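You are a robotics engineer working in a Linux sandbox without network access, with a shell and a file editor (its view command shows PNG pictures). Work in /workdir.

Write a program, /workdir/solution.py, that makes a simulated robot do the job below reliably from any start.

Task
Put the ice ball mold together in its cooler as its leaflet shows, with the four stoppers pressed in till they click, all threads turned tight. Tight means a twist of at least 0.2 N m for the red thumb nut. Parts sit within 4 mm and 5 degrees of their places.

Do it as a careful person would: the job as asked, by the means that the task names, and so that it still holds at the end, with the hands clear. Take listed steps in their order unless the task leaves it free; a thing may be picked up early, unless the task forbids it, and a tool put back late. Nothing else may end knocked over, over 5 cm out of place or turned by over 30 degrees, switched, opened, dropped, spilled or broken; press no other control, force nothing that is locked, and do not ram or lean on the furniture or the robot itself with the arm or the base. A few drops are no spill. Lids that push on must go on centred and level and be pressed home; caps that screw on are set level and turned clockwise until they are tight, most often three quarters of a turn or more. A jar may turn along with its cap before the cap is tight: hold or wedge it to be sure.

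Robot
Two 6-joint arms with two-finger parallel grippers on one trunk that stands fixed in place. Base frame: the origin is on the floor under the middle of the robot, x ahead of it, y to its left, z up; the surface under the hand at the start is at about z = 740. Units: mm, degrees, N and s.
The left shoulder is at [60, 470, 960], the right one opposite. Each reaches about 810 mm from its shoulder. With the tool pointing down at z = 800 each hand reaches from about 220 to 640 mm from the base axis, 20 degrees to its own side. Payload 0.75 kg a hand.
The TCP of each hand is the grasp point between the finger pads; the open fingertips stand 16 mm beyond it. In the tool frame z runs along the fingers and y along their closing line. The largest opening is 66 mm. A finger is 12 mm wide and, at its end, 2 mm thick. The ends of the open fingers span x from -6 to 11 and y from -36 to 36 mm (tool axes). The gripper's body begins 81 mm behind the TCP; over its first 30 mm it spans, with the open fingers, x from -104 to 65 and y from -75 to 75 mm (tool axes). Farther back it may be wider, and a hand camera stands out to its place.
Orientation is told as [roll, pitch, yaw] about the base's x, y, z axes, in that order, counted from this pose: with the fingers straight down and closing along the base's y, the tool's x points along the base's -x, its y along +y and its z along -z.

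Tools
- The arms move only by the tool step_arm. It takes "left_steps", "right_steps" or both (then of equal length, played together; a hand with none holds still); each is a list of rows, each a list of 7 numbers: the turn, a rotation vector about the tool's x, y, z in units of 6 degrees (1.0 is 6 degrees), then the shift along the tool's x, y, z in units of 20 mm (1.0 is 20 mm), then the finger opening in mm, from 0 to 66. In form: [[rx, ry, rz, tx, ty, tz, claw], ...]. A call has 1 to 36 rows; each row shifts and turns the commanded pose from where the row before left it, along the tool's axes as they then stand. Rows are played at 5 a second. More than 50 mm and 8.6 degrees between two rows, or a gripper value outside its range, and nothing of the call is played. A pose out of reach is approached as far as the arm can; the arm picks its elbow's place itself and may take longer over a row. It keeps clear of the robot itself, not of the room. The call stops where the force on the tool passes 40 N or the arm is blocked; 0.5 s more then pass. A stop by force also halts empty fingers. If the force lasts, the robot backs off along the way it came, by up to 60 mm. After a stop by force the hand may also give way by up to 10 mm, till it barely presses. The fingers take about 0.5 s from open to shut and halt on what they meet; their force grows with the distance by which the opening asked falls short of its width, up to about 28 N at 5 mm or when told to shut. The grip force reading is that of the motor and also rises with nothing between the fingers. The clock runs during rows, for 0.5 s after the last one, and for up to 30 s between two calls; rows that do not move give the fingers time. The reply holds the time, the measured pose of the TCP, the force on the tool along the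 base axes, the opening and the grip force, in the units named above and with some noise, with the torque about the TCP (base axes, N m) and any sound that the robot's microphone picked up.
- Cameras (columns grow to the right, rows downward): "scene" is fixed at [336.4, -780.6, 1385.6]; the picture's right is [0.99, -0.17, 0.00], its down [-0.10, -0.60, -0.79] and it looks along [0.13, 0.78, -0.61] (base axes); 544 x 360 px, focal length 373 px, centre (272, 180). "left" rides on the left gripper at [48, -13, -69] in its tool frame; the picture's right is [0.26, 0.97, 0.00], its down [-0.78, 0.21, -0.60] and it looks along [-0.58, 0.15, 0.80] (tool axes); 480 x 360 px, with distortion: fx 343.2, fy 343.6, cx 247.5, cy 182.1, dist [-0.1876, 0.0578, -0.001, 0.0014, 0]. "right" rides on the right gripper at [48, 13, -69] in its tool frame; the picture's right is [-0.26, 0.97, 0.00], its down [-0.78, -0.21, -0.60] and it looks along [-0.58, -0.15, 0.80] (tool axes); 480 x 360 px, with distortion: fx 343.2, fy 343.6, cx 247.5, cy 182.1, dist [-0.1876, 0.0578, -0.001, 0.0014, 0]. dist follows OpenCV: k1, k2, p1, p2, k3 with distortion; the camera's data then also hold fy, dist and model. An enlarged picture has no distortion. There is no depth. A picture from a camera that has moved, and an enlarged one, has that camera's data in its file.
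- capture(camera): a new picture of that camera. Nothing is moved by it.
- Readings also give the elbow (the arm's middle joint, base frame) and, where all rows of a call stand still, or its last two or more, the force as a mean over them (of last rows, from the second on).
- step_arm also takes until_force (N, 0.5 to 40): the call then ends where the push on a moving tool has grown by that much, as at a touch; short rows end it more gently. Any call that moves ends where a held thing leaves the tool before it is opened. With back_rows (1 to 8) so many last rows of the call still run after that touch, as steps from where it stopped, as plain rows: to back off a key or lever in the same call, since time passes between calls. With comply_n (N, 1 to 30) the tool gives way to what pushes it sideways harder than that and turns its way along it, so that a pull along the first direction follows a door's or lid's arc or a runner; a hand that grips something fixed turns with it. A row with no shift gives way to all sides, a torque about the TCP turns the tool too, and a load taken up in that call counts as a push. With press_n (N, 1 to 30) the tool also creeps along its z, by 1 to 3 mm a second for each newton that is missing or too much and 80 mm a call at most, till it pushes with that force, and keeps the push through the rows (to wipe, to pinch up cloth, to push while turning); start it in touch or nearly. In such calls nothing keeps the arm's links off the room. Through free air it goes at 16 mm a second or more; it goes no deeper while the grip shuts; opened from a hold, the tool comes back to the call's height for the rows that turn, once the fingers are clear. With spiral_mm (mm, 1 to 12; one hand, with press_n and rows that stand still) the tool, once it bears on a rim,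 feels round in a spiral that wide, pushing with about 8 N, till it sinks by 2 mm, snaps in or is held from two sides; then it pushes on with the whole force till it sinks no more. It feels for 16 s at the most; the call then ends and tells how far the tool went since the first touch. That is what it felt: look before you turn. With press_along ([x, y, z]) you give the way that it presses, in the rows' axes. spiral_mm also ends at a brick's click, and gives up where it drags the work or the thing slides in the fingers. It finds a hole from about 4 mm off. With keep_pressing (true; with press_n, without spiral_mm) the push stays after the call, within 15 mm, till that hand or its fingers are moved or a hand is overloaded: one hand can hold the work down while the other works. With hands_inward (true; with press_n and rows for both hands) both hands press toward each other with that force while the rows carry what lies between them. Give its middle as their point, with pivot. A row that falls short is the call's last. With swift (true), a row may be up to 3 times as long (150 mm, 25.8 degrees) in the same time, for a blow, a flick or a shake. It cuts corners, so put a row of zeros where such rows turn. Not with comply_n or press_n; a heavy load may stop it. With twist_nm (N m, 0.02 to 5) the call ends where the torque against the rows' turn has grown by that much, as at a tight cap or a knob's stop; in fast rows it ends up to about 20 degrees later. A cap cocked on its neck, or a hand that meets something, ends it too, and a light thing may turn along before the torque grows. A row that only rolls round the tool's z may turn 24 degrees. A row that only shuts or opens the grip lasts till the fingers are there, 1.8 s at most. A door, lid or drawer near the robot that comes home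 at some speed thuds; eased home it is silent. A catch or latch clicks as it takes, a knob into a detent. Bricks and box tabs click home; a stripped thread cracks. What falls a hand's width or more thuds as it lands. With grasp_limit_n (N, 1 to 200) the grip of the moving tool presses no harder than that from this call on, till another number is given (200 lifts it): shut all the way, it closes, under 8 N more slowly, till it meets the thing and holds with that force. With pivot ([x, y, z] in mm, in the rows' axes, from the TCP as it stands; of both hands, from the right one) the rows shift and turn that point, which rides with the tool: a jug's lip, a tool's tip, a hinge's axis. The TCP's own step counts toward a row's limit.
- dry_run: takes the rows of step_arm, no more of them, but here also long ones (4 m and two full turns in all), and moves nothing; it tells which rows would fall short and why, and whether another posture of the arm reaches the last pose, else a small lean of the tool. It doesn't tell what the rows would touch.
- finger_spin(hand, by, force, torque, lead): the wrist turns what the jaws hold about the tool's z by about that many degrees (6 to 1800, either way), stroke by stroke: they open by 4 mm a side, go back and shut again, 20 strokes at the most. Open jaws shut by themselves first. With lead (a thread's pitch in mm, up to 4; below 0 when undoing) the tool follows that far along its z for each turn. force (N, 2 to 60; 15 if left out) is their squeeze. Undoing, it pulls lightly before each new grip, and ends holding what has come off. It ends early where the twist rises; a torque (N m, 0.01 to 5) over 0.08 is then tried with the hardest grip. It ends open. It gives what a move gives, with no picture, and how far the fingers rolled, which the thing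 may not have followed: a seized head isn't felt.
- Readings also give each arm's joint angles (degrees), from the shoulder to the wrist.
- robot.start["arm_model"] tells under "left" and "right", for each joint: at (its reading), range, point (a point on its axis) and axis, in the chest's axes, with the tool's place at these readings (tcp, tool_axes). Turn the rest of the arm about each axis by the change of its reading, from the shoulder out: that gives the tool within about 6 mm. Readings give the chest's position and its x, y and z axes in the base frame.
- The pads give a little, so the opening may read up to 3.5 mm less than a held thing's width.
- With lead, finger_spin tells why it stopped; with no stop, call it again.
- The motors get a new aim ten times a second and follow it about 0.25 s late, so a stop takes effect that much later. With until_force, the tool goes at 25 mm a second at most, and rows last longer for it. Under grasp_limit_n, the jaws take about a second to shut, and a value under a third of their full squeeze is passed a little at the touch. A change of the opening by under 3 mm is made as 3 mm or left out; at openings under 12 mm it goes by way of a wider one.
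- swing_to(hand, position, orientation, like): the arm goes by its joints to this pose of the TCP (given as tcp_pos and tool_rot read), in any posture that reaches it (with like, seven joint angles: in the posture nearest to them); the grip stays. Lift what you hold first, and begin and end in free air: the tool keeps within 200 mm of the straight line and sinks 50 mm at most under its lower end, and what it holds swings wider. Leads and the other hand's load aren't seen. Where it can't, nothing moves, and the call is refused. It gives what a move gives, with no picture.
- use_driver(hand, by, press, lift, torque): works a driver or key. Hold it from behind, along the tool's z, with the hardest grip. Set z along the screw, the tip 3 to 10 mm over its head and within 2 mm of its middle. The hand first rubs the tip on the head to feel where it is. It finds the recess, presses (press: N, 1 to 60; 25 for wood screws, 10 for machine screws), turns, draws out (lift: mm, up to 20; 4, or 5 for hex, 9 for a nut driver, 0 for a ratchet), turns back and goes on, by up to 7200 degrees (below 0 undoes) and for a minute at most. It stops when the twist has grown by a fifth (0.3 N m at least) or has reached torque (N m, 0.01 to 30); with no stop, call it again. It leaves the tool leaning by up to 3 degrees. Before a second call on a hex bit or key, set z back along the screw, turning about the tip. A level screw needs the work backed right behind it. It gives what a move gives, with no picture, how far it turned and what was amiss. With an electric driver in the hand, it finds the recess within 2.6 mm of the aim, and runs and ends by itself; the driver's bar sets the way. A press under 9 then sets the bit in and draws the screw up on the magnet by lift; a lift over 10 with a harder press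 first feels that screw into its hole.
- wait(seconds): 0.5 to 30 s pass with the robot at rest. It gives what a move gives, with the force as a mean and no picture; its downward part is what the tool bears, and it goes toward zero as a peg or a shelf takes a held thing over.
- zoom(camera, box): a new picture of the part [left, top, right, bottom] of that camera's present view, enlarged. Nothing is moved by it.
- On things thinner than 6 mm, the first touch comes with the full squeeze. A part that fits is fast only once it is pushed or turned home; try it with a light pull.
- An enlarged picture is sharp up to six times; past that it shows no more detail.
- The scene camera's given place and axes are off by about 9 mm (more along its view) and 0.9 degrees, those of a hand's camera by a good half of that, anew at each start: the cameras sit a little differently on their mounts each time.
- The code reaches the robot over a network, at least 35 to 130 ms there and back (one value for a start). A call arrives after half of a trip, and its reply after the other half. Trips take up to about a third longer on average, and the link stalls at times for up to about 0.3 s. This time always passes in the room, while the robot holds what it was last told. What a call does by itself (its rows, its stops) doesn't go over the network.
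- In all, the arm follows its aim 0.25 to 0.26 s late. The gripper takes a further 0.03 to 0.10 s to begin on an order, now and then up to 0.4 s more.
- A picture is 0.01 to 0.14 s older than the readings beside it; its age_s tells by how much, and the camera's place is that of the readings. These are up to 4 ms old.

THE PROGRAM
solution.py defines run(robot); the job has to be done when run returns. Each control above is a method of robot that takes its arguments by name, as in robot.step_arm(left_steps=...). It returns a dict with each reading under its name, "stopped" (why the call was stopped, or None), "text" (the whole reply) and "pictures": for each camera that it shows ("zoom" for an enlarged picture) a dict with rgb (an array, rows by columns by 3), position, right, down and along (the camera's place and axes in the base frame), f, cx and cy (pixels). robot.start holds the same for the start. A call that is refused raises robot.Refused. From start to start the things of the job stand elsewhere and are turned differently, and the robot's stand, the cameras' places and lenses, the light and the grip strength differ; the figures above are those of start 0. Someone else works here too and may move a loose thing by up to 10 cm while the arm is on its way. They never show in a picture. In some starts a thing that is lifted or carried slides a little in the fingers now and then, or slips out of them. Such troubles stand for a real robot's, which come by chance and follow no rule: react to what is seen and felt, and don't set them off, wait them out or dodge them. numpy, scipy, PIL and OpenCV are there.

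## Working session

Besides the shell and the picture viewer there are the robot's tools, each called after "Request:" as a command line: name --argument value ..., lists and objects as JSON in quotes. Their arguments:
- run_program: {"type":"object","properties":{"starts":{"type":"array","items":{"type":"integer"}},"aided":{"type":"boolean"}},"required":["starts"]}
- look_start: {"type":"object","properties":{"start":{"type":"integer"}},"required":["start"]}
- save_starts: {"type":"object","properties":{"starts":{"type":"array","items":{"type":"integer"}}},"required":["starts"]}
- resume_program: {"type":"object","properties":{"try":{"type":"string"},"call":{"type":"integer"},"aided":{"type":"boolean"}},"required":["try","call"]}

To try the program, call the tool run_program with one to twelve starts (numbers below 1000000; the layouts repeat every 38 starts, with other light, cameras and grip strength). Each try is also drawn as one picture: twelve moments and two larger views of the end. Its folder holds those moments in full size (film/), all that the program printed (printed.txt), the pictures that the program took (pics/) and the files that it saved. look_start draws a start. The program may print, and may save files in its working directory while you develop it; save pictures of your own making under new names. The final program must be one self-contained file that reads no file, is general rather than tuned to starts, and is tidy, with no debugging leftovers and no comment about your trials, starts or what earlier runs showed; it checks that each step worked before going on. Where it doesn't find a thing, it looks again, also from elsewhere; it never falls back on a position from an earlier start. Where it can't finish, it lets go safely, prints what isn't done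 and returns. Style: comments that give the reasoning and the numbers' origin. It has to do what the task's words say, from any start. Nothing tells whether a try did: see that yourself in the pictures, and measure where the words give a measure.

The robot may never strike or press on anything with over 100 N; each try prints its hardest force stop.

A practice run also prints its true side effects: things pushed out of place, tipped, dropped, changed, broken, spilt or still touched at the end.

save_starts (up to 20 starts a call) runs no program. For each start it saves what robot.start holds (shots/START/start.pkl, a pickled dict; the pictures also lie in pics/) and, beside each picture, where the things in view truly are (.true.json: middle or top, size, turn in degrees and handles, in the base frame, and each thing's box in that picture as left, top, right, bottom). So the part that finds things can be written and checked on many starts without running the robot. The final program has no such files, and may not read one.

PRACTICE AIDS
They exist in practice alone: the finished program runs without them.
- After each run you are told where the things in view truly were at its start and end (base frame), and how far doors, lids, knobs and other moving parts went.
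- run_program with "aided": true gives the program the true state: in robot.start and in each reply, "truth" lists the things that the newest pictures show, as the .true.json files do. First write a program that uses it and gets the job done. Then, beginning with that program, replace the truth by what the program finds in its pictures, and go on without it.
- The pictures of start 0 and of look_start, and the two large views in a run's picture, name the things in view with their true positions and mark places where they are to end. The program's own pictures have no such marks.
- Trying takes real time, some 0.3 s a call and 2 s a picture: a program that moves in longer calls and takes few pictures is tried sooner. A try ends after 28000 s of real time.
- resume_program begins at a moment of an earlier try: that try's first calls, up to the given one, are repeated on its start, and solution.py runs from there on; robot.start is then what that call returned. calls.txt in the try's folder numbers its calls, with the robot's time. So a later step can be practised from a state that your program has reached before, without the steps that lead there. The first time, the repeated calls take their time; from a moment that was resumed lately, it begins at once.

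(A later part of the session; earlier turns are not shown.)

```bash
cd /workdir/dev; cat src/50_world.py
```

```text
# ----------------------------------------------------------------------------
# What is where. The hands lie several degrees off their readings, while the
# parts fit to under a millimetre. So one Kalman filter estimates the arms'
# errors together with the poses of all things, and every picture feeds it.
# ----------------------------------------------------------------------------

# An arm's errors, as standard deviations in mm and degrees. Holding both stands' x and the
# left one's y at their given values pins the frame down.
ARM_ERRORS = np.array([[0, 7, 5, 0.5, 0.5, 1.5],          # the stand's pose
                       [0, 1, 1, 3, 2, 2.5],              # the joints' zeros
                       [0, 0.06, 0.06, 0.5, 0.5, 0],      # bending for each N m of weight
                       [6, 3, 8, 0.7, 0.7, 0.5],          # the camera on its mount
                       [0.3, 0.3, 0.3, 0.08, 0.08, 0.08]])  # the rest, which changes with posture
MOUNT, REST = 3, 4

# How a part may shift between the pads, and the cooler under a touch.
SLIDE = np.array([1.5, 0.3, 1.5, 1.5, 4.0, 1.0])
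NUDGE = np.array([0.7, 0.7, 0.0, 0.0, 0.0, 0.4])


def nominal_mount(hand):
    s = SIDE[hand]
    along = unit(np.array([-0.5765, 0.153 * s, 0.8026]))
    down = unit(np.cross(along, (0.2563 * s, 0.9666, 0)))
    return frame(np.cross(down, along), down, along, (48.4, -12.3 * s, -70.0))


def look_alikes(kind):
    """The turns that leave a kind's outline much the same, although it then lies differently."""
    return [np.eye(4)] + [rot_z(90)] * (kind in SQUARE_PARTS)


class Thing:
    """One part. `pose` is None until it is found, and in the tool's axes while it is held."""

    def __init__(self, kind, slot):
        self.kind, self.shape, self.slot = kind, kind.shape, slot
        self.pose = self.holder = None
        self.seated = self.covered = self.seen = False
        self.may_have_tipped = kind in SMALL_PARTS
        self.misses = 0

    def __repr__(self):
        return self.kind.name

    @property
    def lost(self):
        return self.pose is None or (self.misses >= 3 and not (self.seated or self.holder))


class World:
    """The estimates and their joint covariance. Methods that return a pose and a matrix give
    with the latter the pose's step for a change of the estimates."""

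    def __init__(self):
        self.joints, self.gap, self.failed_grasps = {}, {}, []
        self.forget()

    def forget(self):
        self.errors = {hand: np.zeros_like(ARM_ERRORS) for hand in SIDE}
        self.slots = dict(zip(SIDE, np.arange(2 * ARM_ERRORS.size).reshape(2, -1, 6)))
        kinds = [kind for kind, count in KIT.items() for _ in range(count)]
        self.things = [Thing(kind, 2 * ARM_ERRORS.size + 6 * k + np.arange(6))
                       for k, kind in enumerate(kinds)]
        self.cov = np.diag(np.r_[ARM_ERRORS.ravel(), ARM_ERRORS.ravel(), np.zeros(6 * len(kinds))] ** 2)
        self.cov[1, 1] = 0
        self.front = self.rear = self.left_end = self.right_end = None

    def save(self):
        return ({hand: errors.copy() for hand, errors in self.errors.items()}, self.cov.copy(),
                dict(self.joints), [dict(vars(thing)) for thing in self.things])

    def restore(self, saved):
        errors, cov, joints, things = saved
        self.errors = {hand: errors[hand].copy() for hand in SIDE}
        self.cov, self.joints = cov.copy(), dict(joints)
        for thing, fields in zip(self.things, things):
            vars(thing).update(fields)

    def all(self, *kinds):
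        return [thing for thing in self.things if thing.kind in kinds]

    def known(self):
        return [thing for thing in self.things if thing.pose is not None]

    def missing(self, kind, point):
        """The lost thing of a kind that is likeliest to turn up at a point, or None."""
        return min((thing for thing in self.all(kind) if thing.lost),
                   key=lambda thing: 200 if thing.pose is None else norm(thing.pose[:3, 3] - point),
                   default=None)

    def within_reach(self, point):
        """On the table, and not so far back as the leaflet's drawings of the parts."""
        spans = WORKSPACE if self.rear is None else (
            (self.front - 10, self.rear + 45), (self.right_end - 120, self.left_end + 120))
        return all(low < value < high for value, (low, high) in zip(point, spans))

    def stack(self):
        """The cooler and all that is seated in it."""
        return self.all(COOLER) + [thing for thing in self.things if thing.seated]

    def covers(self, thing, point):
        """Whether a point lies over a thing's footprint."""
        return thing.kind.body.radius_of(apply(inv(self.where(thing)), point)) < thing.kind.radius

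    def ground(self, point):
        return TABLE + BOARD * np.any([self.covers(board, point) for board in self.all(*BOARDS)], axis=0)

    def room(self, points, apart_from):
        """How near some points come to the things and the furniture, up to 20 mm."""
        x, y, z = (points - UP * TABLE).T
        if self.rear is None:
            # Before the first look, the tallest part could be anywhere.
            nearest = min(20, z.min() - BOARD - HOOD.shape.height - 10)
        else:
            # The leaflet leans back behind the kit, and other people's things lie to its right.
            leaflet = np.maximum(self.rear + 0.4 * z - x, z - 250)
            clutter = np.maximum(y - self.right_end, z - 70)
            nearest = min(20, z.min(), x.min() - TRUNK_FRONT, leaflet.min(), clutter.min())
        return self.room_from_things(points, apart_from, nearest)

    def room_from_things(self, points, apart_from, nearest):
        low, high = points.min(axis=0), points.max(axis=0)
        for thing in self.known():
            T = self.where(thing)
            middle = apply(T, thing.shape.middle)
            if thing not in apart_from and norm(middle - np.clip(middle, low, high)) < thing.shape.reach + nearest:
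                near = points[np.square(points - middle).sum(axis=1) < (thing.shape.reach + 20) ** 2]
                nearest = thing.shape.distance(apply(inv(T), near)).min(initial=nearest)
        return nearest

    def first_hit(self, start, direction):
        """Where a ray that leads downward first meets the table or a thing."""
        lost = [thing for thing in self.things if thing.lost or thing.holder]
        for z in np.arange(min(start[2], TABLE + 170), TABLE, -2.0):
            point = start + direction * (z - start[2]) / direction[2]
            if self.room_from_things(point[None], lost, 2) < 1:
                return point
        return start + direction * (TABLE - start[2]) / direction[2]

    def room_from_hand(self, points, hand):
        """The same for a hand, less the 30 mm at which the robot begins to steer clear by itself."""
        local = apply(inv(self.tool(hand)), points[::3])
        if norm(local, axis=1).min() > 280:
            return 20
        return min(norm(local - np.clip(local, skin.min(axis=0), skin.max(axis=0)), axis=1).min()
                   for skin in (finger_skin(WIDE_OPEN, 1), finger_skin(WIDE_OPEN, -1), *HAND_BODY)) - 30

    # -- the model

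    def tool_model(self, hand, q):
        stand, zeros, bending, _, rest = self.errors[hand]
        torques = weight_torques(q, *forward(hand, q))
        T, J = forward(hand, q + zeros + bending * torques)
        T = nudged(nudged(pose(SHOULDER[hand]), stand) @ pose(-SHOULDER[hand]) @ T, rest)
        D = np.zeros((6, len(self.cov)))
        D[:, self.slots[hand].ravel()] = np.hstack(
            [carried(T[:3, 3] - SHOULDER[hand]), J, J * torques, np.zeros((6, 6)), np.eye(6)])
        return T, D

    def tool(self, hand):
        return self.tool_model(hand, self.joints[hand])[0]

    def joints_for(self, hand, T):
        """The joint readings at which the tool truly has this pose."""
        stand, zeros, bending, _, rest = self.errors[hand]
        T = pose(SHOULDER[hand]) @ inv(nudged(pose(SHOULDER[hand]), stand)) @ nudged(T, -rest)
        q = inverse(hand, T) - zeros
        return q - bending * weight_torques(q, *forward(hand, q))

    def mount(self, hand):
        return nudged(nominal_mount(hand), self.errors[hand][MOUNT])

    def _riding(self, hand, local, slot):
        T, D = self.tool_model(hand, self.joints[hand])
        D = carried(T[:3, :3] @ local[:3, 3]) @ D
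        D[:, slot] = turned(T)
        return T @ local, D

    def camera_model(self, hand):
        return self._riding(hand, self.mount(hand), self.slots[hand][MOUNT])

    def thing_model(self, thing):
        if thing.holder:
            return self._riding(thing.holder, thing.pose, thing.slot)
        return thing.pose, np.eye(6, len(self.cov), thing.slot[0])

    def where(self, thing):
        return self.thing_model(thing)[0] if thing.holder else thing.pose

    def middle(self, thing):
        return apply(self.where(thing), thing.shape.middle)

    # -- what makes the estimates less sure

    def note(self, hand, q):
        """Takes new joint readings. The unexplained rest fades over some 15 degrees of travel."""
        travel = np.abs(q - self.joints.get(hand, q)).max()
        self.joints[hand] = q
        kept, slot = np.exp(-travel / 15 - 0.03 * (travel > 0.1)), self.slots[hand][REST]
        self.errors[hand][REST] *= kept
        self.cov[slot] *= kept
        self.cov[:, slot] *= kept
        self.cov[slot, slot] += (1 - kept ** 2) * ARM_ERRORS[REST] ** 2

    def put(self, thing, T, doubt, holder=None):
        """Forgets what was known of a thing's pose for this one, with these standard deviations."""
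        thing.pose, thing.holder, thing.misses = T, holder, 0
        self.cov[thing.slot] = self.cov[:, thing.slot] = 0
        self.shake([thing], doubt)

    def shake(self, things, doubt):
        """Allows that these things have moved as one, about the first of them or the pads."""
        centre = PADS if things[0].holder else things[0].pose[:3, 3]
        G = np.zeros((len(self.cov), 6))
        for thing in things:
            G[thing.slot] = carried(thing.pose[:3, 3] - centre) * doubt
        self.cov += G @ G.T

    def jostle(self, scale=1.0):
        """Allows for a touch: the cooler slides on the table, the carrier in the cooler, and
        each part a little in its seat."""
        stack = self.stack()
        self.shake(stack, scale * NUDGE)
        if stack[2:]:
            self.shake(stack[2:], NUDGE)
        for thing in stack[3:]:
            self.shake([thing], 0.3 * NUDGE)

    # -- what makes them surer

    def absorb(self, sighting, D, spread):
        self._update(sighting.step, sighting.information, D, spread)

    def assume(self, thing, T, doubt, on=None):
        """Takes a pose that a thing must have, on the table or on another, as if it were measured."""
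        D, H = self.thing_model(thing)[1], np.diag(1 / np.square(doubt))
        if on:
            D = D - carried(T[:3, 3] - on.pose[:3, 3]) @ self.thing_model(on)[1]
        spread = D @ self.cov @ D.T + 1e-6 * np.eye(6)
        step = np.linalg.solve(np.linalg.inv(spread) + H, H @ difference(T, thing.pose))
        self._update(step, H, D, spread)

    def _update(self, step, H, D, spread):
        """The Kalman update, in a form that allows for directions that a picture can't tell."""
        shared = self.cov @ D.T
        change = shared @ np.linalg.solve(spread, step)
        self.cov -= shared @ np.linalg.solve(np.eye(6) + H @ spread, H) @ shared.T
        self.cov = (self.cov + self.cov.T) / 2
        for hand, slots in self.slots.items():
            self.errors[hand] += change[slots]
        for thing in self.known():
            thing.pose = nudged(thing.pose, change[thing.slot])

    def find_fingers(self, hand, pictures):
        """Ties a camera to its open fingertips, which alone stay sharp in the mean of some pictures.

        The camera is least sure along its own view, so the fit starts from several distances.
        """
        view = View(dict(pictures[0], rgb=np.mean([picture["rgb"] for picture in pictures], axis=0)))
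        fingers, mount = FingerEdges(self.gap[hand]), self.mount(hand)
        D = np.zeros((6, len(self.cov)))
        D[:, self.slots[hand][MOUNT]] = -turned(inv(mount)) @ carried(-mount[:3, 3])
        spread = D @ self.cov @ D.T + np.diag([0.05, 0.05, 0.1, 0.15, 0.2, 0.1]) ** 2
        best = max((Sighting(view, fingers, "black", raised(inv(mount), farther), spread, first_reach=16)
                    for farther in range(-28, 29, 4)), key=lambda sighting: sighting.support)
        best.step = difference(best.pose, inv(mount))
        self.absorb(best, D, spread)


class Glance:
    """Brings the world up to date with one picture of a hand's camera."""

    def __init__(self, world, hand, picture):
        self.world, self.hand, self.view = world, hand, View(picture)
        self.joints = dict(world.joints)
        self.recall()
        for other in SIDE:
            T, gap = inv(self.camera) @ world.tool(other), round(world.gap[other])
            body = () if other == hand else HAND_BODY
            for skin in (finger_skin(gap, 1), finger_skin(gap, -1)) + body:
                self.view.blank(self.view.clear, apply(T, skin),
                                self.view.f * (0.012 if other == hand else 0.005))
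        for thing in world.things:
            thing.seen = False

    def recall(self):
        """Sets the world's arms as they stood for this picture."""
        for hand, q in self.joints.items():
            self.world.note(hand, q)
        self.camera, self.camera_D = self.world.camera_model(self.hand)

    def sight(self, thing, within=np.inf):
        """Fits a thing near its estimate; returns what World.absorb takes."""
        world, back = self.world, inv(self.camera)
        T, D = world.thing_model(thing)
        D = turned(back) @ (D - carried(T[:3, 3] - self.camera[:3, 3]) @ self.camera_D)
        middle = apply(back @ T, thing.shape.middle)
        # An outline that is off all round, by the model or by glare, misleads about the
        # distance and the tilt: the more so, the smaller the thing.
        off = 0.1 + 0.2 * norm(middle) / self.view.f
        floor = np.diag([off] * 3 + [1.5 * off / thing.kind.radius / RAD] * 3) ** 2
        floor[:3, :3] += np.outer(middle, middle) * (off / thing.kind.radius) ** 2
        to_origin = carried((back @ T)[:3, 3] - middle)
        spread = D @ world.cov @ D.T + to_origin @ floor @ to_origin.T
        others = []
        for other in world.known():
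            U = back @ world.where(other)
            centre = apply(U, other.shape.middle)
            if (other is not thing and other.kind not in BOARDS
                    and norm(np.cross(centre, unit(middle))) < other.shape.reach + thing.shape.reach):
                others.append((other.shape, inv(U)))
        return Sighting(self.view, thing.shape, thing.kind.colour, back @ T, spread, others, within), D, spread

    def accept(self, thing, found):
        self.world.absorb(*found)
        self.camera, self.camera_D = self.world.camera_model(self.hand)
        thing.seen, thing.misses = True, 0

    def grid(self, xs, ys, z):
        """The pixels that show a level grid of points."""
        back = inv(self.camera)
        return self.view.project(apply(back, UP * z) + xs[:, None, None] * back[:3, 0]
                                 + ys[:, None] * back[:3, 1])

    def size_of(self, kind, point):
        """The radius in pixels of such a thing at that point."""
        return self.view.f * kind.radius / norm(point - self.camera[:3, 3])

    def in_frame(self, thing):
        middle = apply(inv(self.camera), self.world.middle(thing))
        edge = self.view.size / 2 + 1.3 * self.view.f * thing.shape.reach / max(middle[2], 1)
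        return middle[2] > 0 and (abs(self.view.project(middle) - self.view.size / 2) < edge).all()

    def may_show(self, thing):
        """Wood on wood takes more pixels to be made out."""
        return (thing.kind not in BOARDS and not thing.covered and self.in_frame(thing)
                and self.size_of(thing.kind, self.world.middle(thing)) > (25 if thing.kind is SOCKET else 13))

    def track(self, thing):
        """Refines a known thing. One that is well in view but not found there earns a miss.

        Returns whether it was found, or None if the picture can't tell.
        """
        if not self.may_show(thing):
            return None
        found = self.sight(thing)
        sighting = found[0]
        if sighting.credible and (not thing.lost or (sighting.ample and sighting.support > 0.7)):
            self.accept(thing, found)
            return True
        if sighting.ample:
            thing.misses += 3 if sighting.fill < 0.2 and sighting.support < 0.45 else 1
            return False
        return None

    def recover(self, thing):
        """Allows for more and more of a shift, and for a swing about the pads, to see a thing again."""
        world, before = self.world, self.world.save()
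        group = world.stack() if thing.kind is COOLER else [thing]
        swings = [(angle, 1.5) for angle in (7, -7, 14, -14, 21, -21) if thing.holder]
        best = (-np.inf, before)
        for angle, scale in [(0, 2), (0, 5)] + swings:
            thing.pose, thing.misses = pose(PADS) @ rot_y(angle) @ pose(-PADS) @ thing.pose, 0
            world.shake(group, scale * (SLIDE if thing.holder else 2 * NUDGE))
            if self.track(thing):
                fit = self.sight(thing)[0]
                if fit.support > best[0] + 0.05 and (not angle or (fit.ample and fit.convincing)):
                    best = (fit.support, world.save())
            world.restore(before)
            self.recall()
        world.restore(best[1])
        self.recall()
        say('   recover', thing, thing.seen, best[0], difference(thing.pose, before[3][world.things.index(thing)]['pose']))
        return thing.seen

    def sightings(self, things):
        found = {thing: self.sight(thing)[0] for thing in things if self.may_show(thing)}
        return {thing: fit for thing, fit in found.items() if fit.share}

    def track_in_turn(self, fits):
        """The surest fits go first: they pin the camera down, so that no other takes a wrong edge."""
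        sureness = {thing: fit.support - fit.surprise / 100 + 0.1 * np.log(min(fit.extent, 500))
                    for thing, fit in fits.items()}
        return [self.track(thing) for thing in sorted(fits, key=sureness.get, reverse=True)]

    def track_all(self):
        fits = self.sightings(self.world.known())
        stack = [fit for thing, fit in fits.items() if thing in self.world.stack()]
        if sum(fit.extent * (-1 if fit.credible else 1) for fit in stack) > 150 and self.follow_stack():
            fits = self.sightings(self.world.known())
        self.track_in_turn(fits)

    def follow_stack(self, shifts=((0, 0, 0),)):
        """Tells whether the cooler has slid with all in it, by about one of some (x, y, yaw)."""
        world = self.world
        stack, before = world.stack(), world.save()

        def explained():
            return sum(fit.extent * (fit.support - 0.4) for fit in self.sightings(stack).values() if fit.credible)

        best = (1.5 * explained() + 100, before)
        base = best[0]
        for x, y, yaw in shifts:
            move = nudged(stack[0].pose, np.array([x, y, 0, 0, 0, yaw])) @ inv(stack[0].pose)
            for thing in stack:
                thing.pose = move @ thing.pose
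            world.jostle(12)
            if any(self.track_in_turn(self.sightings(stack))):
                best = max(best, (explained(), world.save()), key=lambda one: one[0])
            world.restore(before)
            self.recall()
        was = stack[0].pose
        world.restore(best[1])
        self.recall()
        say('   follow', round(base), round(best[0]), difference(stack[0].pose, was))
        return best[1] is not before

    def identify(self, thing, place):
        """Tries the ways that a thing can stand at a place, and keeps the best if it is good."""
        world, kind, tries = self.world, thing.kind, []
        before = world.save()
        doubt = (30, 30, 4, 1.5, 1.5, 15) if kind.period else (30, 30, 4, 7, 7, 15)
        turns = look_alikes(kind)
        if not kind.period:
            # It may lean on a board's edge.
            turns += [rot_z(yaw) @ rot_y(17) for yaw in range(0, 360, 60)]
        bulk = pose(UP * np.mean(kind.levels))
        for T in (place @ bulk @ turn @ inv(bulk) for turn in turns):
            world.put(thing, T, doubt)
            tries.append((T, self.sight(thing, within=6 + kind.radius / 8)))
        T, found = max(tries, key=lambda one: one[1][0].merit() * (1.06 if lean_of(one[0]) < 1 else 1))
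        if found[0].convincing and found[0].share > 0.55:
            world.put(thing, T, doubt)
            self.accept(thing, found)
        else:
            world.restore(before)

    def search(self, *kinds):
        """Looks for lost things that stand on the table or a board, where nothing is known to be."""
        world = self.world
        for kind in (kind for kind in kinds if world.missing(kind, UP)):
            for place in likely_places(self, kind, TABLE if kind is COOLER else TABLE + BOARD):
                point = place[:3, 3]
                thing = world.missing(kind, point)
                taken = any(norm((world.middle(other) - point)[:2]) < 0.7 * (other.kind.radius + kind.radius)
                            or (other.kind.period and world.covers(other, point))
                            for other in world.all(*PARTS) if not other.lost)
                if thing and not (taken or thing.may_have_tipped) and world.within_reach(point):
                    self.identify(thing, place)

    def strays(self, kind):
        """Points, likeliest first, where a kind's colour shows although no known thing has it."""
        world, view, back = self.world, self.view, inv(self.camera)
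        layer = view.clear * view.colours[kind.colour]
        for thing in world.all(*PARTS):
            alike = len({thing.kind.colour, kind.colour} - {"white", "grey"}) == 0
            if (alike or thing.kind.colour == kind.colour) and not thing.lost:
                view.blank(layer, apply(back @ world.where(thing), thing.shape.point[::5]), 4)
        patches = cv2.morphologyEx(np.uint8(layer > 0.4), cv2.MORPH_OPEN, np.ones((3, 3)))
        count, labels, _, centres = cv2.connectedComponentsWithStats(
            cv2.morphologyEx(patches, cv2.MORPH_CLOSE, np.ones((5, 5))))
        found = []
        for amount, pixel in zip(np.bincount(labels.ravel(), layer.ravel())[1:], centres[1:]):
            ray = self.camera[:3, :3] @ unit(np.r_[(pixel - view.centre) / view.f, 1])
            if ray[2] < -0.4:
                far = self.camera[:3, 3] + ray * (TABLE - self.camera[2, 3]) / ray[2]
                share = amount / (np.pi * self.size_of(kind, far) ** 2)
                if 0.12 < share < 5:
                    point = world.first_hit(self.camera[:3, 3], ray) + ray / ray[2] * np.ptp(kind.levels) / 2
                    if world.within_reach(point):
                        found.append((abs(np.log(share)), point))
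        return [point for _, point in sorted(found, key=lambda one: one[0])]
```

```bash
cd /workdir/dev; cat src/60_arm.py src/70_survey.py
```

```text
# ----------------------------------------------------------------------------
# Moving. Poses are true ones; the world's model turns them into joint readings.
# ----------------------------------------------------------------------------

# The soft joints sag by so many degrees for each N m of weight, and friction holds them until
# the aim leads by a dead band that grows with the weight.
SAG = np.array([0, 0.16, 0.12, 0.3, 0.3, 0])
DEAD_BAND = np.array([0.22, 0.2, 0.15, 0.1, 0.12, 0.2])
DEAD_BAND_PER_NM = 0.08

# From the shoulder to the wrist, with the elbow still bent by about 20 degrees.
LONGEST_REACH = 597.0


class Setback(Exception):
    """A step went wrong in a way that a new look and another attempt may mend."""


class DeadEnd(Setback):
    """A setback that another attempt won't mend."""


def read_joints(reply, hand):
    """Joint angles finer than their 0.1 degree readings, by weighing in the TCP's reading."""
    s = -SIDE[hand]
    q = np.delete(reply[hand + "_joint angles"], 2) * (s, 1, 1, s, 1, s)
    turn = Rotation.from_euler("xyz", reply[hand + "_tool_rot"], degrees=True).as_rotvec() / RAD
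    T, J = forward(hand, q)
    miss = difference(pose(reply[hand + "_tcp_pos"], turn) @ FINGERS_DOWN, T)
    weighted = J.T / np.repeat([0.1, 0.05], 3) ** 2
    return q + np.linalg.solve(weighted @ J + np.eye(6) / 0.03 ** 2, weighted @ miss)


def between(A, B, stride):
    """Poses on the straight way from A (left out) to B, at most `stride` mm or 6 degrees apart."""
    step = difference(B, A)
    count = int(max(norm(step[:3]) / stride, norm(step[3:]) / 6)) + 1
    return [nudged(A, step * (k + 1) / count) for k in range(count)]


class Arm:
    """One arm with its gripper and camera."""

    def __init__(self, robot, world, hand):
        self.robot, self.world, self.hand = robot, world, hand
        self.lens = {key: robot.start["pictures"][hand][key] for key in ("f", "cx", "cy", "dist")}
        self.opening, self.bias, self.heard = WIDE_OPEN, np.zeros(6), []
        self.other = self.load = self.plan = None
        self._read(robot.start)
        self._guess_aim()
        self.wanted = self.joints

    @property
    def pose(self):
        return self.world.tool(self.hand)

    @property
    def joints(self):
        return self.world.joints[self.hand]

    @property
    def gap(self):
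        return self.world.gap[self.hand]

    @property
    def twist(self):
        """The N m that act against a clockwise turn of the hand."""
        return -forward(self.hand, self.joints)[0][:3, 2] @ self.reply[self.hand + "_ft_torque"]

    # -- talking to the robot

    def _read(self, reply):
        self.reply = reply
        if reply.get("heard"):
            self.heard.append(reply["heard"])
        for hand in SIDE:
            self.world.note(hand, read_joints(reply, hand))
            self.world.gap[hand] = reply[hand + "_finger_gap"]

    def _aim_for(self, q, motion=0.0, push=0.0):
        """The pose to command so that the joints, moving that way, come to rest at q while the
        fingertips push down with so many newtons."""
        T, J = forward(self.hand, q)
        pushing = 1e-3 * push * (carried(FINGERTIP * T[:3, 2]) @ J)[2] / RAD
        torques = weight_torques(q, T, J) + pushing
        friction = (DEAD_BAND + DEAD_BAND_PER_NM * abs(torques)) * np.tanh((motion - SAG * pushing) / 0.1)
        return forward(self.hand, q - SAG * torques + friction + self.bias)[0]

    def _guess_aim(self):
        """Rows count from the commanded pose, which isn't told after the robot has changed it."""
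        self.aim, self.aim_known = self._aim_for(self.joints), False

    def _fix_aim(self, q):
        """Only swing_to sets the commanded pose outright. For use in free air."""
        self.bias = np.zeros(6)
        aim = self._aim_for(q)
        turn = Rotation.from_matrix((aim @ inv(FINGERS_DOWN))[:3, :3]).as_euler("xyz", degrees=True)
        try:
            self._read(self.robot.swing_to(hand=self.hand, position=aim[:3, 3].tolist(),
                                           orientation=turn.tolist(),
                                           like=list(self.reply[self.hand + "_joint angles"])))
            self.aim, self.aim_known = aim, not self.reply["stopped"]
        except self.robot.Refused:
            pass

    def play(self, path, rest=0, push=0.0, **options):
        """Moves through a list of joint readings, then holds still for `rest` rows."""
        rows = []
        for k, (before, q) in enumerate(zip([self.joints] + path, path)):
            aim = self._aim_for(q, q - before, push * (k + 1) / len(path))
            step = difference(aim, self.aim)
            for T in [aim] if norm(step[:3]) < 48 and norm(step[3:]) < 8.4 else between(self.aim, aim, 40):
                row = inv(self.aim) @ T
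                rows.append(np.r_[rotvec_of(row) / 6, row[:3, 3] / 20, self.opening].tolist())
                self.aim, self.wanted = T, q
        self._send(rows + [[0, 0, 0, 0, 0, 0, self.opening]] * rest, **options)
        # The robot also shifts the commanded pose, without a word, when a strained grip opens.
        if path and rest and not push:
            miss = difference(forward(self.hand, self.joints - self.bias)[0], forward(self.hand, path[-1])[0])
            self.aim_known &= norm(miss[:3]) < 10 and norm(miss[3:]) < 1.4

    def _send(self, rows, **options):
        for first in range(0, len(rows), 36):
            self._read(self.robot.step_arm(**{self.hand + "_steps": rows[first:first + 36]}, **options))
            if self.reply["stopped"]:
                self._guess_aim()
                raise Setback(f"the {self.hand} arm stopped: {self.reply['stopped']}")

    def roll(self, angle):
        """Turns the last joint alone, by the 24 degrees to the row that it may."""
        count = int(np.ceil(abs(angle) / 24))
        self.aim = self.aim @ rot_z(angle)
        self._send([[0, 0, angle / count / 6, 0, 0, 0, self.opening]] * count)

    def grip(self, opening, force=200):
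        self.opening = float(opening)
        self.play([], rest=3 if force == 200 else 6, grasp_limit_n=force)

    def picture(self, at=None, width=None):
        """A picture without distortion, enlarged to about `width` mm round a point if given."""
        size = np.array([480.0, 360.0])
        low, part = np.zeros(2), 1.0
        if at is not None:
            point = apply(inv(self.world.camera_model(self.hand)[0]), at)
            ray = np.clip(point[:2] / max(point[2], 1), -1, 1)
            k1, k2 = self.lens["dist"][:2]
            pixel = (self.lens["f"] * ray * (1 + k1 * (ray @ ray) + k2 * (ray @ ray) ** 2)
                     + (self.lens["cx"], self.lens["cy"]))
            part = np.clip(self.lens["f"] * width / norm(point) / size[1], 1 / 6, 1)
            low = np.clip(pixel - part * size / 2, 0, (1 - part) * size)
        reply = self.robot.zoom(camera=self.hand, box=np.r_[low, low + part * size].round(1).tolist())
        return reply["pictures"]["zoom"]

    def look(self, at=None, width=None):
        glance = Glance(self.world, self.hand, self.picture(at, width))
        glance.track_all()
        return glance

    # -- what the arm can do

    def stretch(self, T):
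        """The distance from the shoulder to the wrist at a tool pose."""
        return norm(wrist_of(self.hand, T) - self.world.errors[self.hand][0, :3])

    def strain(self, T):
        """A cost that is small well inside the joints' ranges, and infinite outside."""
        stretch = self.stretch(T)
        if stretch > LONGEST_REACH:
            return np.inf
        q = inverse(self.hand, T) - self.world.errors[self.hand][1]
        # With the wrist nearly straight, its two roll joints would whirl.
        if (q < JOINT_LOW + 3).any() or (q > JOINT_HIGH - 3).any() or q[4] < 15 or abs(q[3]) > 85:
            return np.inf
        return (max(stretch - 560, 0) ** 2 / 25 ** 2 + (q[3] / 45) ** 2
                + max(35 - q[4], 0) ** 2 / 12 ** 2 + max(abs(q[5]) - 150, 0) ** 2 / 15 ** 2)

    def pulled_in(self, T):
        """The pose, drawn level toward the shoulder as far as it takes to reach it."""
        inward = pose(-3 * unit(wrist_of(self.hand, T) * (1, 1, 0)))
        for _ in range(100):
            if self.stretch(T) <= LONGEST_REACH:
                break
            T = inward @ T
        return T

    def skin(self, T, gaps, loaded):
        """Points on the hand, and on its load, at a tool pose and with any of some gaps."""
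        skins = [finger_skin(round(max(gaps)), side, round(min(gaps))) for side in (1, -1)] + list(HAND_BODY)
        if loaded and self.load:
            skins.append(apply(self.load.pose, self.load.shape.point[::7]))
        return apply(T, np.vstack(skins))

    def room(self, T):
        """The clearance of the hand and its load at a tool pose, up to 20 mm."""
        points = self.skin(T, [self.gap] if self.load else [self.gap, self.opening], True)
        return min(self.world.room(points, (self.load,)), self.world.room_from_hand(points, self.other.hand))

    # -- going places

    def glide(self, T, stride=8.0, rest=1, push=0.0):
        """Goes straight to a pose, `stride` mm to the row."""
        self.play([self.world.joints_for(self.hand, U) for U in between(self.pose, T, stride)], rest, push)

    def learn(self, T):
        """Takes what is missing to this pose for lasting: all of a large miss, less of a small one."""
        miss = self.world.joints_for(self.hand, T) - self.joints
        self.bias = np.clip(self.bias + 0.8 * miss - 0.45 * np.clip(miss, -0.3, 0.3), -4, 4)

    def settle(self, T, within=0.6, point=(0, 0, FINGERTIP), tries=8):
        """Corrects until a point of the tool is that near its place sideways.

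        Each move scatters by about half a millimetre, so the last tenths take a few tries.
        """
        if norm(difference(T, self.world.tool_model(self.hand, self.wanted)[0])) > 3:
            self.glide(T, 5)
        bias = self.bias
        for k in range(tries + 1):
            miss = apply(self.pose, point) - apply(T, point)
            miss = max(norm(miss[:2]), abs(miss[2]) / 2.5, norm(difference(self.pose, T)[3:]))
            if miss < within * (1 + k / tries):
                return
            if k < tries:
                self.learn(T)
                self.glide(T, rest=0)
        # Something is in the way, and what was learnt against it would make the arm jump later.
        self.bias = bias
        say('   unsettled', miss)
        if miss > 3 + within:
            raise Setback(f"the {self.hand} hand doesn't get to its place")

    def _way(self, start, goal, height):
        """Joint readings that lead up to a height, across by the joints, and down to the goal."""
        up, down = ([self.world.joints_for(self.hand, self.pulled_in(U))
                     for U in [T] + between(T, raised(T, max(height - T[2, 3], 0)), 18)]
                    for T in (start, goal))
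        swing = down[-1] - up[-1]
        speeds = np.abs([forward(self.hand, q)[1] @ swing for q in (up[-1], down[-1])]).max(axis=0)
        count = int(max(norm(speeds[:3]) / 26, norm(speeds[3:]) / 7)) + 1
        return up[1:] + [up[-1] + swing * k / count for k in range(1, count)] + down[::-1]

    def _best_way(self, goal):
        """The lowest way that is clear, so that nothing could fall far, and the room that it has to spare."""
        start = self.pose
        ends = [(start[:3, 3], self.room(start)), (goal[:3, 3], max(self.room(goal), 2))]
        best = (-np.inf, None)
        for rise in (0, 15, 30, 50, 75, 100, 130, 165, 200, 250):
            path = self._way(start, goal, min(start[2, 3], goal[2, 3]) + rise)
            spare = np.inf
            for q in path:
                T = self.world.tool_model(self.hand, q)[0]
                needed = min([14] + [room - 1 + 0.1 * norm(T[:2, 3] - end[:2]) for end, room in ends])
                spare = min(spare, self.room(T) - needed)
                if spare < best[0]:
                    break
            best = max(best, (spare, path), key=lambda one: one[0])
            if spare >= 0:
                break
        return best

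    def travel(self, goal, ask_for_room=True):
        """Goes to a pose round all that is in the way. If need be, the other hand withdraws first."""
        spare, path = self._best_way(goal)
        if spare < -3 and ask_for_room and not self.other.load:
            self.other.park()
            spare, path = self._best_way(goal)
        if spare < -9:
            raise Setback(f"the {self.hand} arm finds no clear way")
        for k, q in enumerate([] if self.aim_known else path):
            if self.room(self.world.tool_model(self.hand, q)[0]) > 12:
                self.play(path[:k + 1])
                self._fix_aim(q)
                path = path[k:]
                break
        self.play(path, rest=2)
        if not self.aim_known and min(self.room(self.pose), self.room(goal)) > 8:
            self._fix_aim(path[-1])

    def park(self):
        """Waits out of the other arm's way, high over its own end of the table."""
        T = tool_pose((330, 480 * SIDE[self.hand], TABLE + 280), 0)
        if norm(self.pose[:3, 3] - T[:3, 3]) > 60:
            self.travel(T, ask_for_room=False)

    def give_way(self, point):
        if norm((self.pose[:3, 3] - point)[:2]) < 400:
            self.park()

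    def viewpoints(self, target, distance, slant=20, roll=None):
        """Poses, best first, that show a point above the fingers, `slant` degrees from overhead."""
        roll = self.joints[5] if roll is None else roll
        ahead = self.world.mount(self.hand) @ rot_x(14)
        options = []
        for lean, turn in product(range(-30, 51, 10), range(-160, 161, 20)):
            T = tool_pose((0, 0, 0), bearing(self.hand, target), lean, turn)
            T[:3, 3] = target - apply(T @ ahead, UP * distance)
            cost = (self.strain(T) + ((180 - lean_of(T @ ahead) - slant) / 12) ** 2
                    + ((turn - roll) / 60) ** 2)
            options.append((cost, T))
        for cost, T in sorted(options, key=lambda one: one[0]):
            if cost < np.inf and self.room(T) > 18:
                yield T

    def view(self, target, distance, slant=20, roll=None):
        """Brings the camera to bear on a point; tells whether it could."""
        T = next(self.viewpoints(np.asarray(target, float), distance, slant, roll), None)
        if T is not None:
            self.travel(T)
        return T is not None


# ----------------------------------------------------------------------------
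# Finding things.
# ----------------------------------------------------------------------------

# Points of the table, with y counted toward the arm's own side, and the hand's roll for each.
# The rolls differ widely because that tells the joints' errors from the camera's.
FIRST_VIEWS = (((480, 330), 0), ((480, 100), -70), ((420, 200), -150), ((560, 300), -60),
               ((500, -60), 0), ((440, 130), 80), ((480, 300), 150), ((560, 120), 40))
SEARCH_VIEWS = ((560, 350), (400, 350), (560, 150), (380, 120), (600, 520), (380, 540), (640, 0),
                (300, -20), (680, 300), (290, 300))

# The stoppers' wooden sockets, fixed on the small board: behind its middle, and to the left.
SOCKETS_AT = ((80, 111), (80, 69), (80, 27), (80, -15))


def attitudes(kind):
    """Turns, about 30 degrees apart, for the ways in which a thing may come to lie."""
    if kind.period:
        leans = [np.eye(4)] + [rot_z(way) @ rot_y(22) @ rot_z(-way) for way in range(0, 360, 60)]
        return [lean @ rot_z(yaw) for lean in leans for yaw in range(0, kind.period, 15)]
    return [rot_z(way) @ rot_y(tilt) for tilt in range(0, 181, 30)
            for way in np.linspace(0, 360, int(11.5 * np.sin(tilt * RAD)) + 1, endpoint=False)]


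class Survey:
    """Looks over the table with the hands' cameras."""

    def __init__(self, world, arms):
        self.world, self.arms = world, arms

    def first_look(self):
        """Learns the arms' errors and where the parts are."""
        world, shots = self.world, []
        for arm in sorted(self.arms, key=lambda one: -SIDE[one.hand] * one.pose[1, 3]):
            arm.park()
        for distance in (390, 440, 360):
            for arm in self.arms:
                for (x, y), roll in FIRST_VIEWS:
                    s = SIDE[arm.hand]
                    if arm.view((x, s * y, TABLE), distance, roll=s * roll):
                        shots.append((arm.hand, arm.picture(), dict(world.joints)))
                arm.park()
            joints = dict(world.joints)
            # One early mismatch can spoil all that follows; another order then mends that.
            agreed = any(self._digest(shots[k:] + shots[:k]) > 0.85 for k in (1, 9, 4, 12))
            for hand, q in joints.items():
                world.note(hand, q)
            if agreed:
                return
            world.forget()
        raise Setback("the kit isn't to be made out")

    def _digest(self, shots):
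        """Builds the world anew from pictures; returns how well they agree with it (0 to 1)."""
        world, glances, outcomes = self.world, [], {hand: [] for hand in SIDE}
        world.forget()
        for hand in SIDE:
            world.find_fingers(hand, [picture for which, picture, _ in shots if which == hand])
        for hand, picture, joints in shots:
            world.joints = dict(joints)
            glances.append(Glance(world, hand, picture))
        # Parts that have twins come second, once the arms are known well enough to tell them apart.
        for kinds in (LARGE_PARTS, MOLD_HALVES):
            for glance in glances:
                glance.recall()
                outcomes[glance.hand] += [glance.track(thing) for thing in world.all(*kinds)
                                          if thing.pose is not None]
                glance.search(*kinds)
        for thing in world.all(*SQUARE_PARTS):
            self._tell_way_round(thing, glances)
        if sum(thing.lost for thing in world.all(*LARGE_PARTS, *MOLD_HALVES)) > 1:
            return 0.0
        self._furnish(glances)
        return min(found.count(True) / (found.count(True) + found.count(False) + 1)
                   for found in outcomes.values())

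    def _tell_way_round(self, thing, glances):
        """Only a faint tab or thin rods tell a square part's x from its y, so all pictures vote."""
        if thing.lost:
            return
        poses, votes = (thing.pose, thing.pose @ rot_z(90)), np.zeros(2)
        for glance, k in product(glances, (0, 1)):
            glance.recall()
            thing.pose = poses[k]
            votes[k] += max(glance.sight(thing)[0].merit(), 0)
        thing.pose = poses[votes.argmax()]

    def _furnish(self, glances):
        """Adds the boards under the parts and what stands about, and levels the frame by them."""
        world = self.world
        for glance in glances:
            glance.recall()
        world.front = likely_front(glances, min(thing.pose[0, 3] - thing.kind.radius
                                                for thing in world.known() if not thing.lost) - 15)
        for board, kinds in zip(world.all(*BOARDS), (MOLD_HALVES, LARGE_PARTS[1:])):
            parts = [thing for thing in world.all(*kinds) if not thing.lost]
            near = np.mean([thing.pose[:3, 3] for thing in parts], axis=0)
            near[0] += 40 * (board.kind is SMALL_BOARD)   # its third row lies behind these two
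            world.put(board, likely_board(glances, board.kind, near, world.front), np.zeros(6))
        for socket, at in zip(world.all(SOCKET), SOCKETS_AT):
            world.put(socket, world.all(SMALL_BOARD)[0].pose @ rot_z(-90) @ pose((*at, BOARD)),
                      (1, 1, 0.5, 0.3, 0.3, 1))
        world.shake(world.all(SOCKET), (3, 3, 1, 0, 0, 1))
        for thing in world.all(*PARTS):
            if not thing.lost:
                grounds = set(world.ground(apply(thing.pose, thing.shape.point)))
                if len(grounds) == 1 and abs(thing.pose[2, 3] - min(grounds)) < 4:
                    T = pose((*thing.pose[:2, 3], min(grounds)), UP * heading(thing.pose[:, 0]))
                    world.assume(thing, T, (99, 99, 0.4, 0.3, 0.3, 99))
        outlines = np.vstack([apply(thing.pose, thing.shape.point) for thing in world.known()
                              if not thing.lost])
        world.right_end = outlines[:, 1].min() - 15
        world.rear, world.left_end, _ = outlines.max(axis=0) + 15

    def close_ups(self, kind, point):
        """Yields enlarged pictures of a point from two sides, by the nearer hand."""
        arm = min(self.arms, key=lambda one: norm(SHOULDER[one.hand] - point))
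        arm.other.give_way(point)
        arm.opening, roll = WIDE_OPEN, np.clip(arm.joints[5], -70, 70)
        for roll in (roll, roll - np.copysign(110, roll)):
            if arm.view(point, 170 + 1.8 * kind.shape.reach, slant=25, roll=roll):
                yield arm.look(point, 40 + 3 * kind.shape.reach)

    def locate(self, thing, point):
        """Looks for a thing near a point, lying in any way; tells whether it is there."""
        world, kind = self.world, thing.kind
        glances = list(self.close_ups(kind, point))
        if len(glances) == 2 and thing.lost:
            self._locate(thing, point, glances)
        return not thing.lost

    def _locate(self, thing, point, glances):
        world, kind, before = self.world, thing.kind, self.world.save()
        doubt = np.array([15, 15, 12, 12, 12, 12])

        def fit(T, doubt, glances, within=np.inf):
            """The merit of the pose that both pictures make of a guess, that pose, and the world then."""
            world.restore(before)
            world.put(thing, T, doubt)
            for glance, reach in zip(glances, (within, np.inf)):
                glance.recall()
                glance.accept(thing, glance.sight(thing, reach))
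            fits = []
            for glance in glances:
                glance.recall()
                fits.append(glance.sight(thing)[0])
            sure = sum(one.share for one in fits) > 0.7 and all(one.convincing or one.share < 0.2 for one in fits)
            say('      try', world.where(thing)[:3, 3], round(lean_of(thing.pose)), round(heading(thing.pose[:, 0])), round(sum(max(one.merit(), 0) for one in fits)), np.array([(f.share, f.support, f.fill) for f in fits]).ravel()) if sure else None
            return sum(max(one.merit(), 0) for one in fits), thing.pose, world.save() if sure else before

        results = []
        for first, second in (glances, glances[::-1]):
            world.restore(before)
            first.recall()
            seed = min(first.strays(kind), key=lambda one: norm(one - point), default=point)
            coloured = 0 < norm(seed - point) < 20 + kind.radius
            within = 5 + kind.radius / 3 + 15 * (not coloured)
            guesses = [pose(seed if coloured else point) @ turn @ pose(-UP * np.mean(kind.levels))
                       for turn in attitudes(kind)]

            def merit(T):
                world.put(thing, T, doubt)
                return first.sight(thing, within)[0].merit()

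            # One picture leaves the distance open, and confuses a pose with its mirror image.
            results += [fit(T, doubt, (first, second), within) for T in sorted(guesses, key=merit)[-6:]]
        # The best one may still lie on the wrong one of two close edges, or be a quarter turn off.
        for _ in range(2):
            T = max(results, key=lambda one: one[0])[1]
            results += [fit(nudged(T, step) @ turn, doubt / 3, glances)
                        for step in 3 * np.vstack([np.eye(6), -np.eye(6)]) for turn in look_alikes(kind)]
        world.restore(max(results, key=lambda one: one[0] * (one[2] is not before))[2])
        say('   locate', thing, point, 'not there' if thing.lost else (world.middle(thing), round(lean_of(thing.pose))))

    def scan(self, arm, kinds, tried):
        """Looks for lost things from where the arm is, then closely at each patch of their colour."""
        world, glance = self.world, arm.look()
        glance.search(*(kind for kind in kinds if kind not in SMALL_PARTS))
        for kind, point in [(kind, point) for kind in kinds if world.missing(kind, UP)
                            for point in glance.strays(kind)[:KIT[kind] + 1]]:
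            known = [world.middle(thing) for thing in world.all(kind) if not thing.lost]
            again = sum(other is kind and norm(place - point) < 15 for other, place in tried)
            if world.missing(kind, point) and again < 2 and all(norm(place - point) > 10 for place in known):
                tried.append((kind, point))
                self.locate(world.missing(kind, point), point)

    def find(self, kinds, near):
        """Looks from one place after another, beginning near a point, until none of these is lost."""
        views = [(arm, np.array([x, SIDE[arm.hand] * y, TABLE]), roll)
                 for roll in (0, 90) for arm in self.arms for x, y in SEARCH_VIEWS]
        arm, tried = min(self.arms, key=lambda one: norm(SHOULDER[one.hand] - near)), []
        for arm, point, roll in ([(arm, near, roll) for roll in (None, 70, -70)]
                                 + sorted(views, key=lambda view: norm(view[1] - near) + 2 * view[2])):
            if not any(self.world.missing(kind, near) for kind in kinds):
                return
            arm.other.give_way(point)
            arm.opening = WIDE_OPEN
            if arm.view(point, 300 + max(kind.radius for kind in kinds if self.world.missing(kind, near)), roll=roll):
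                self.scan(arm, kinds, tried)
```

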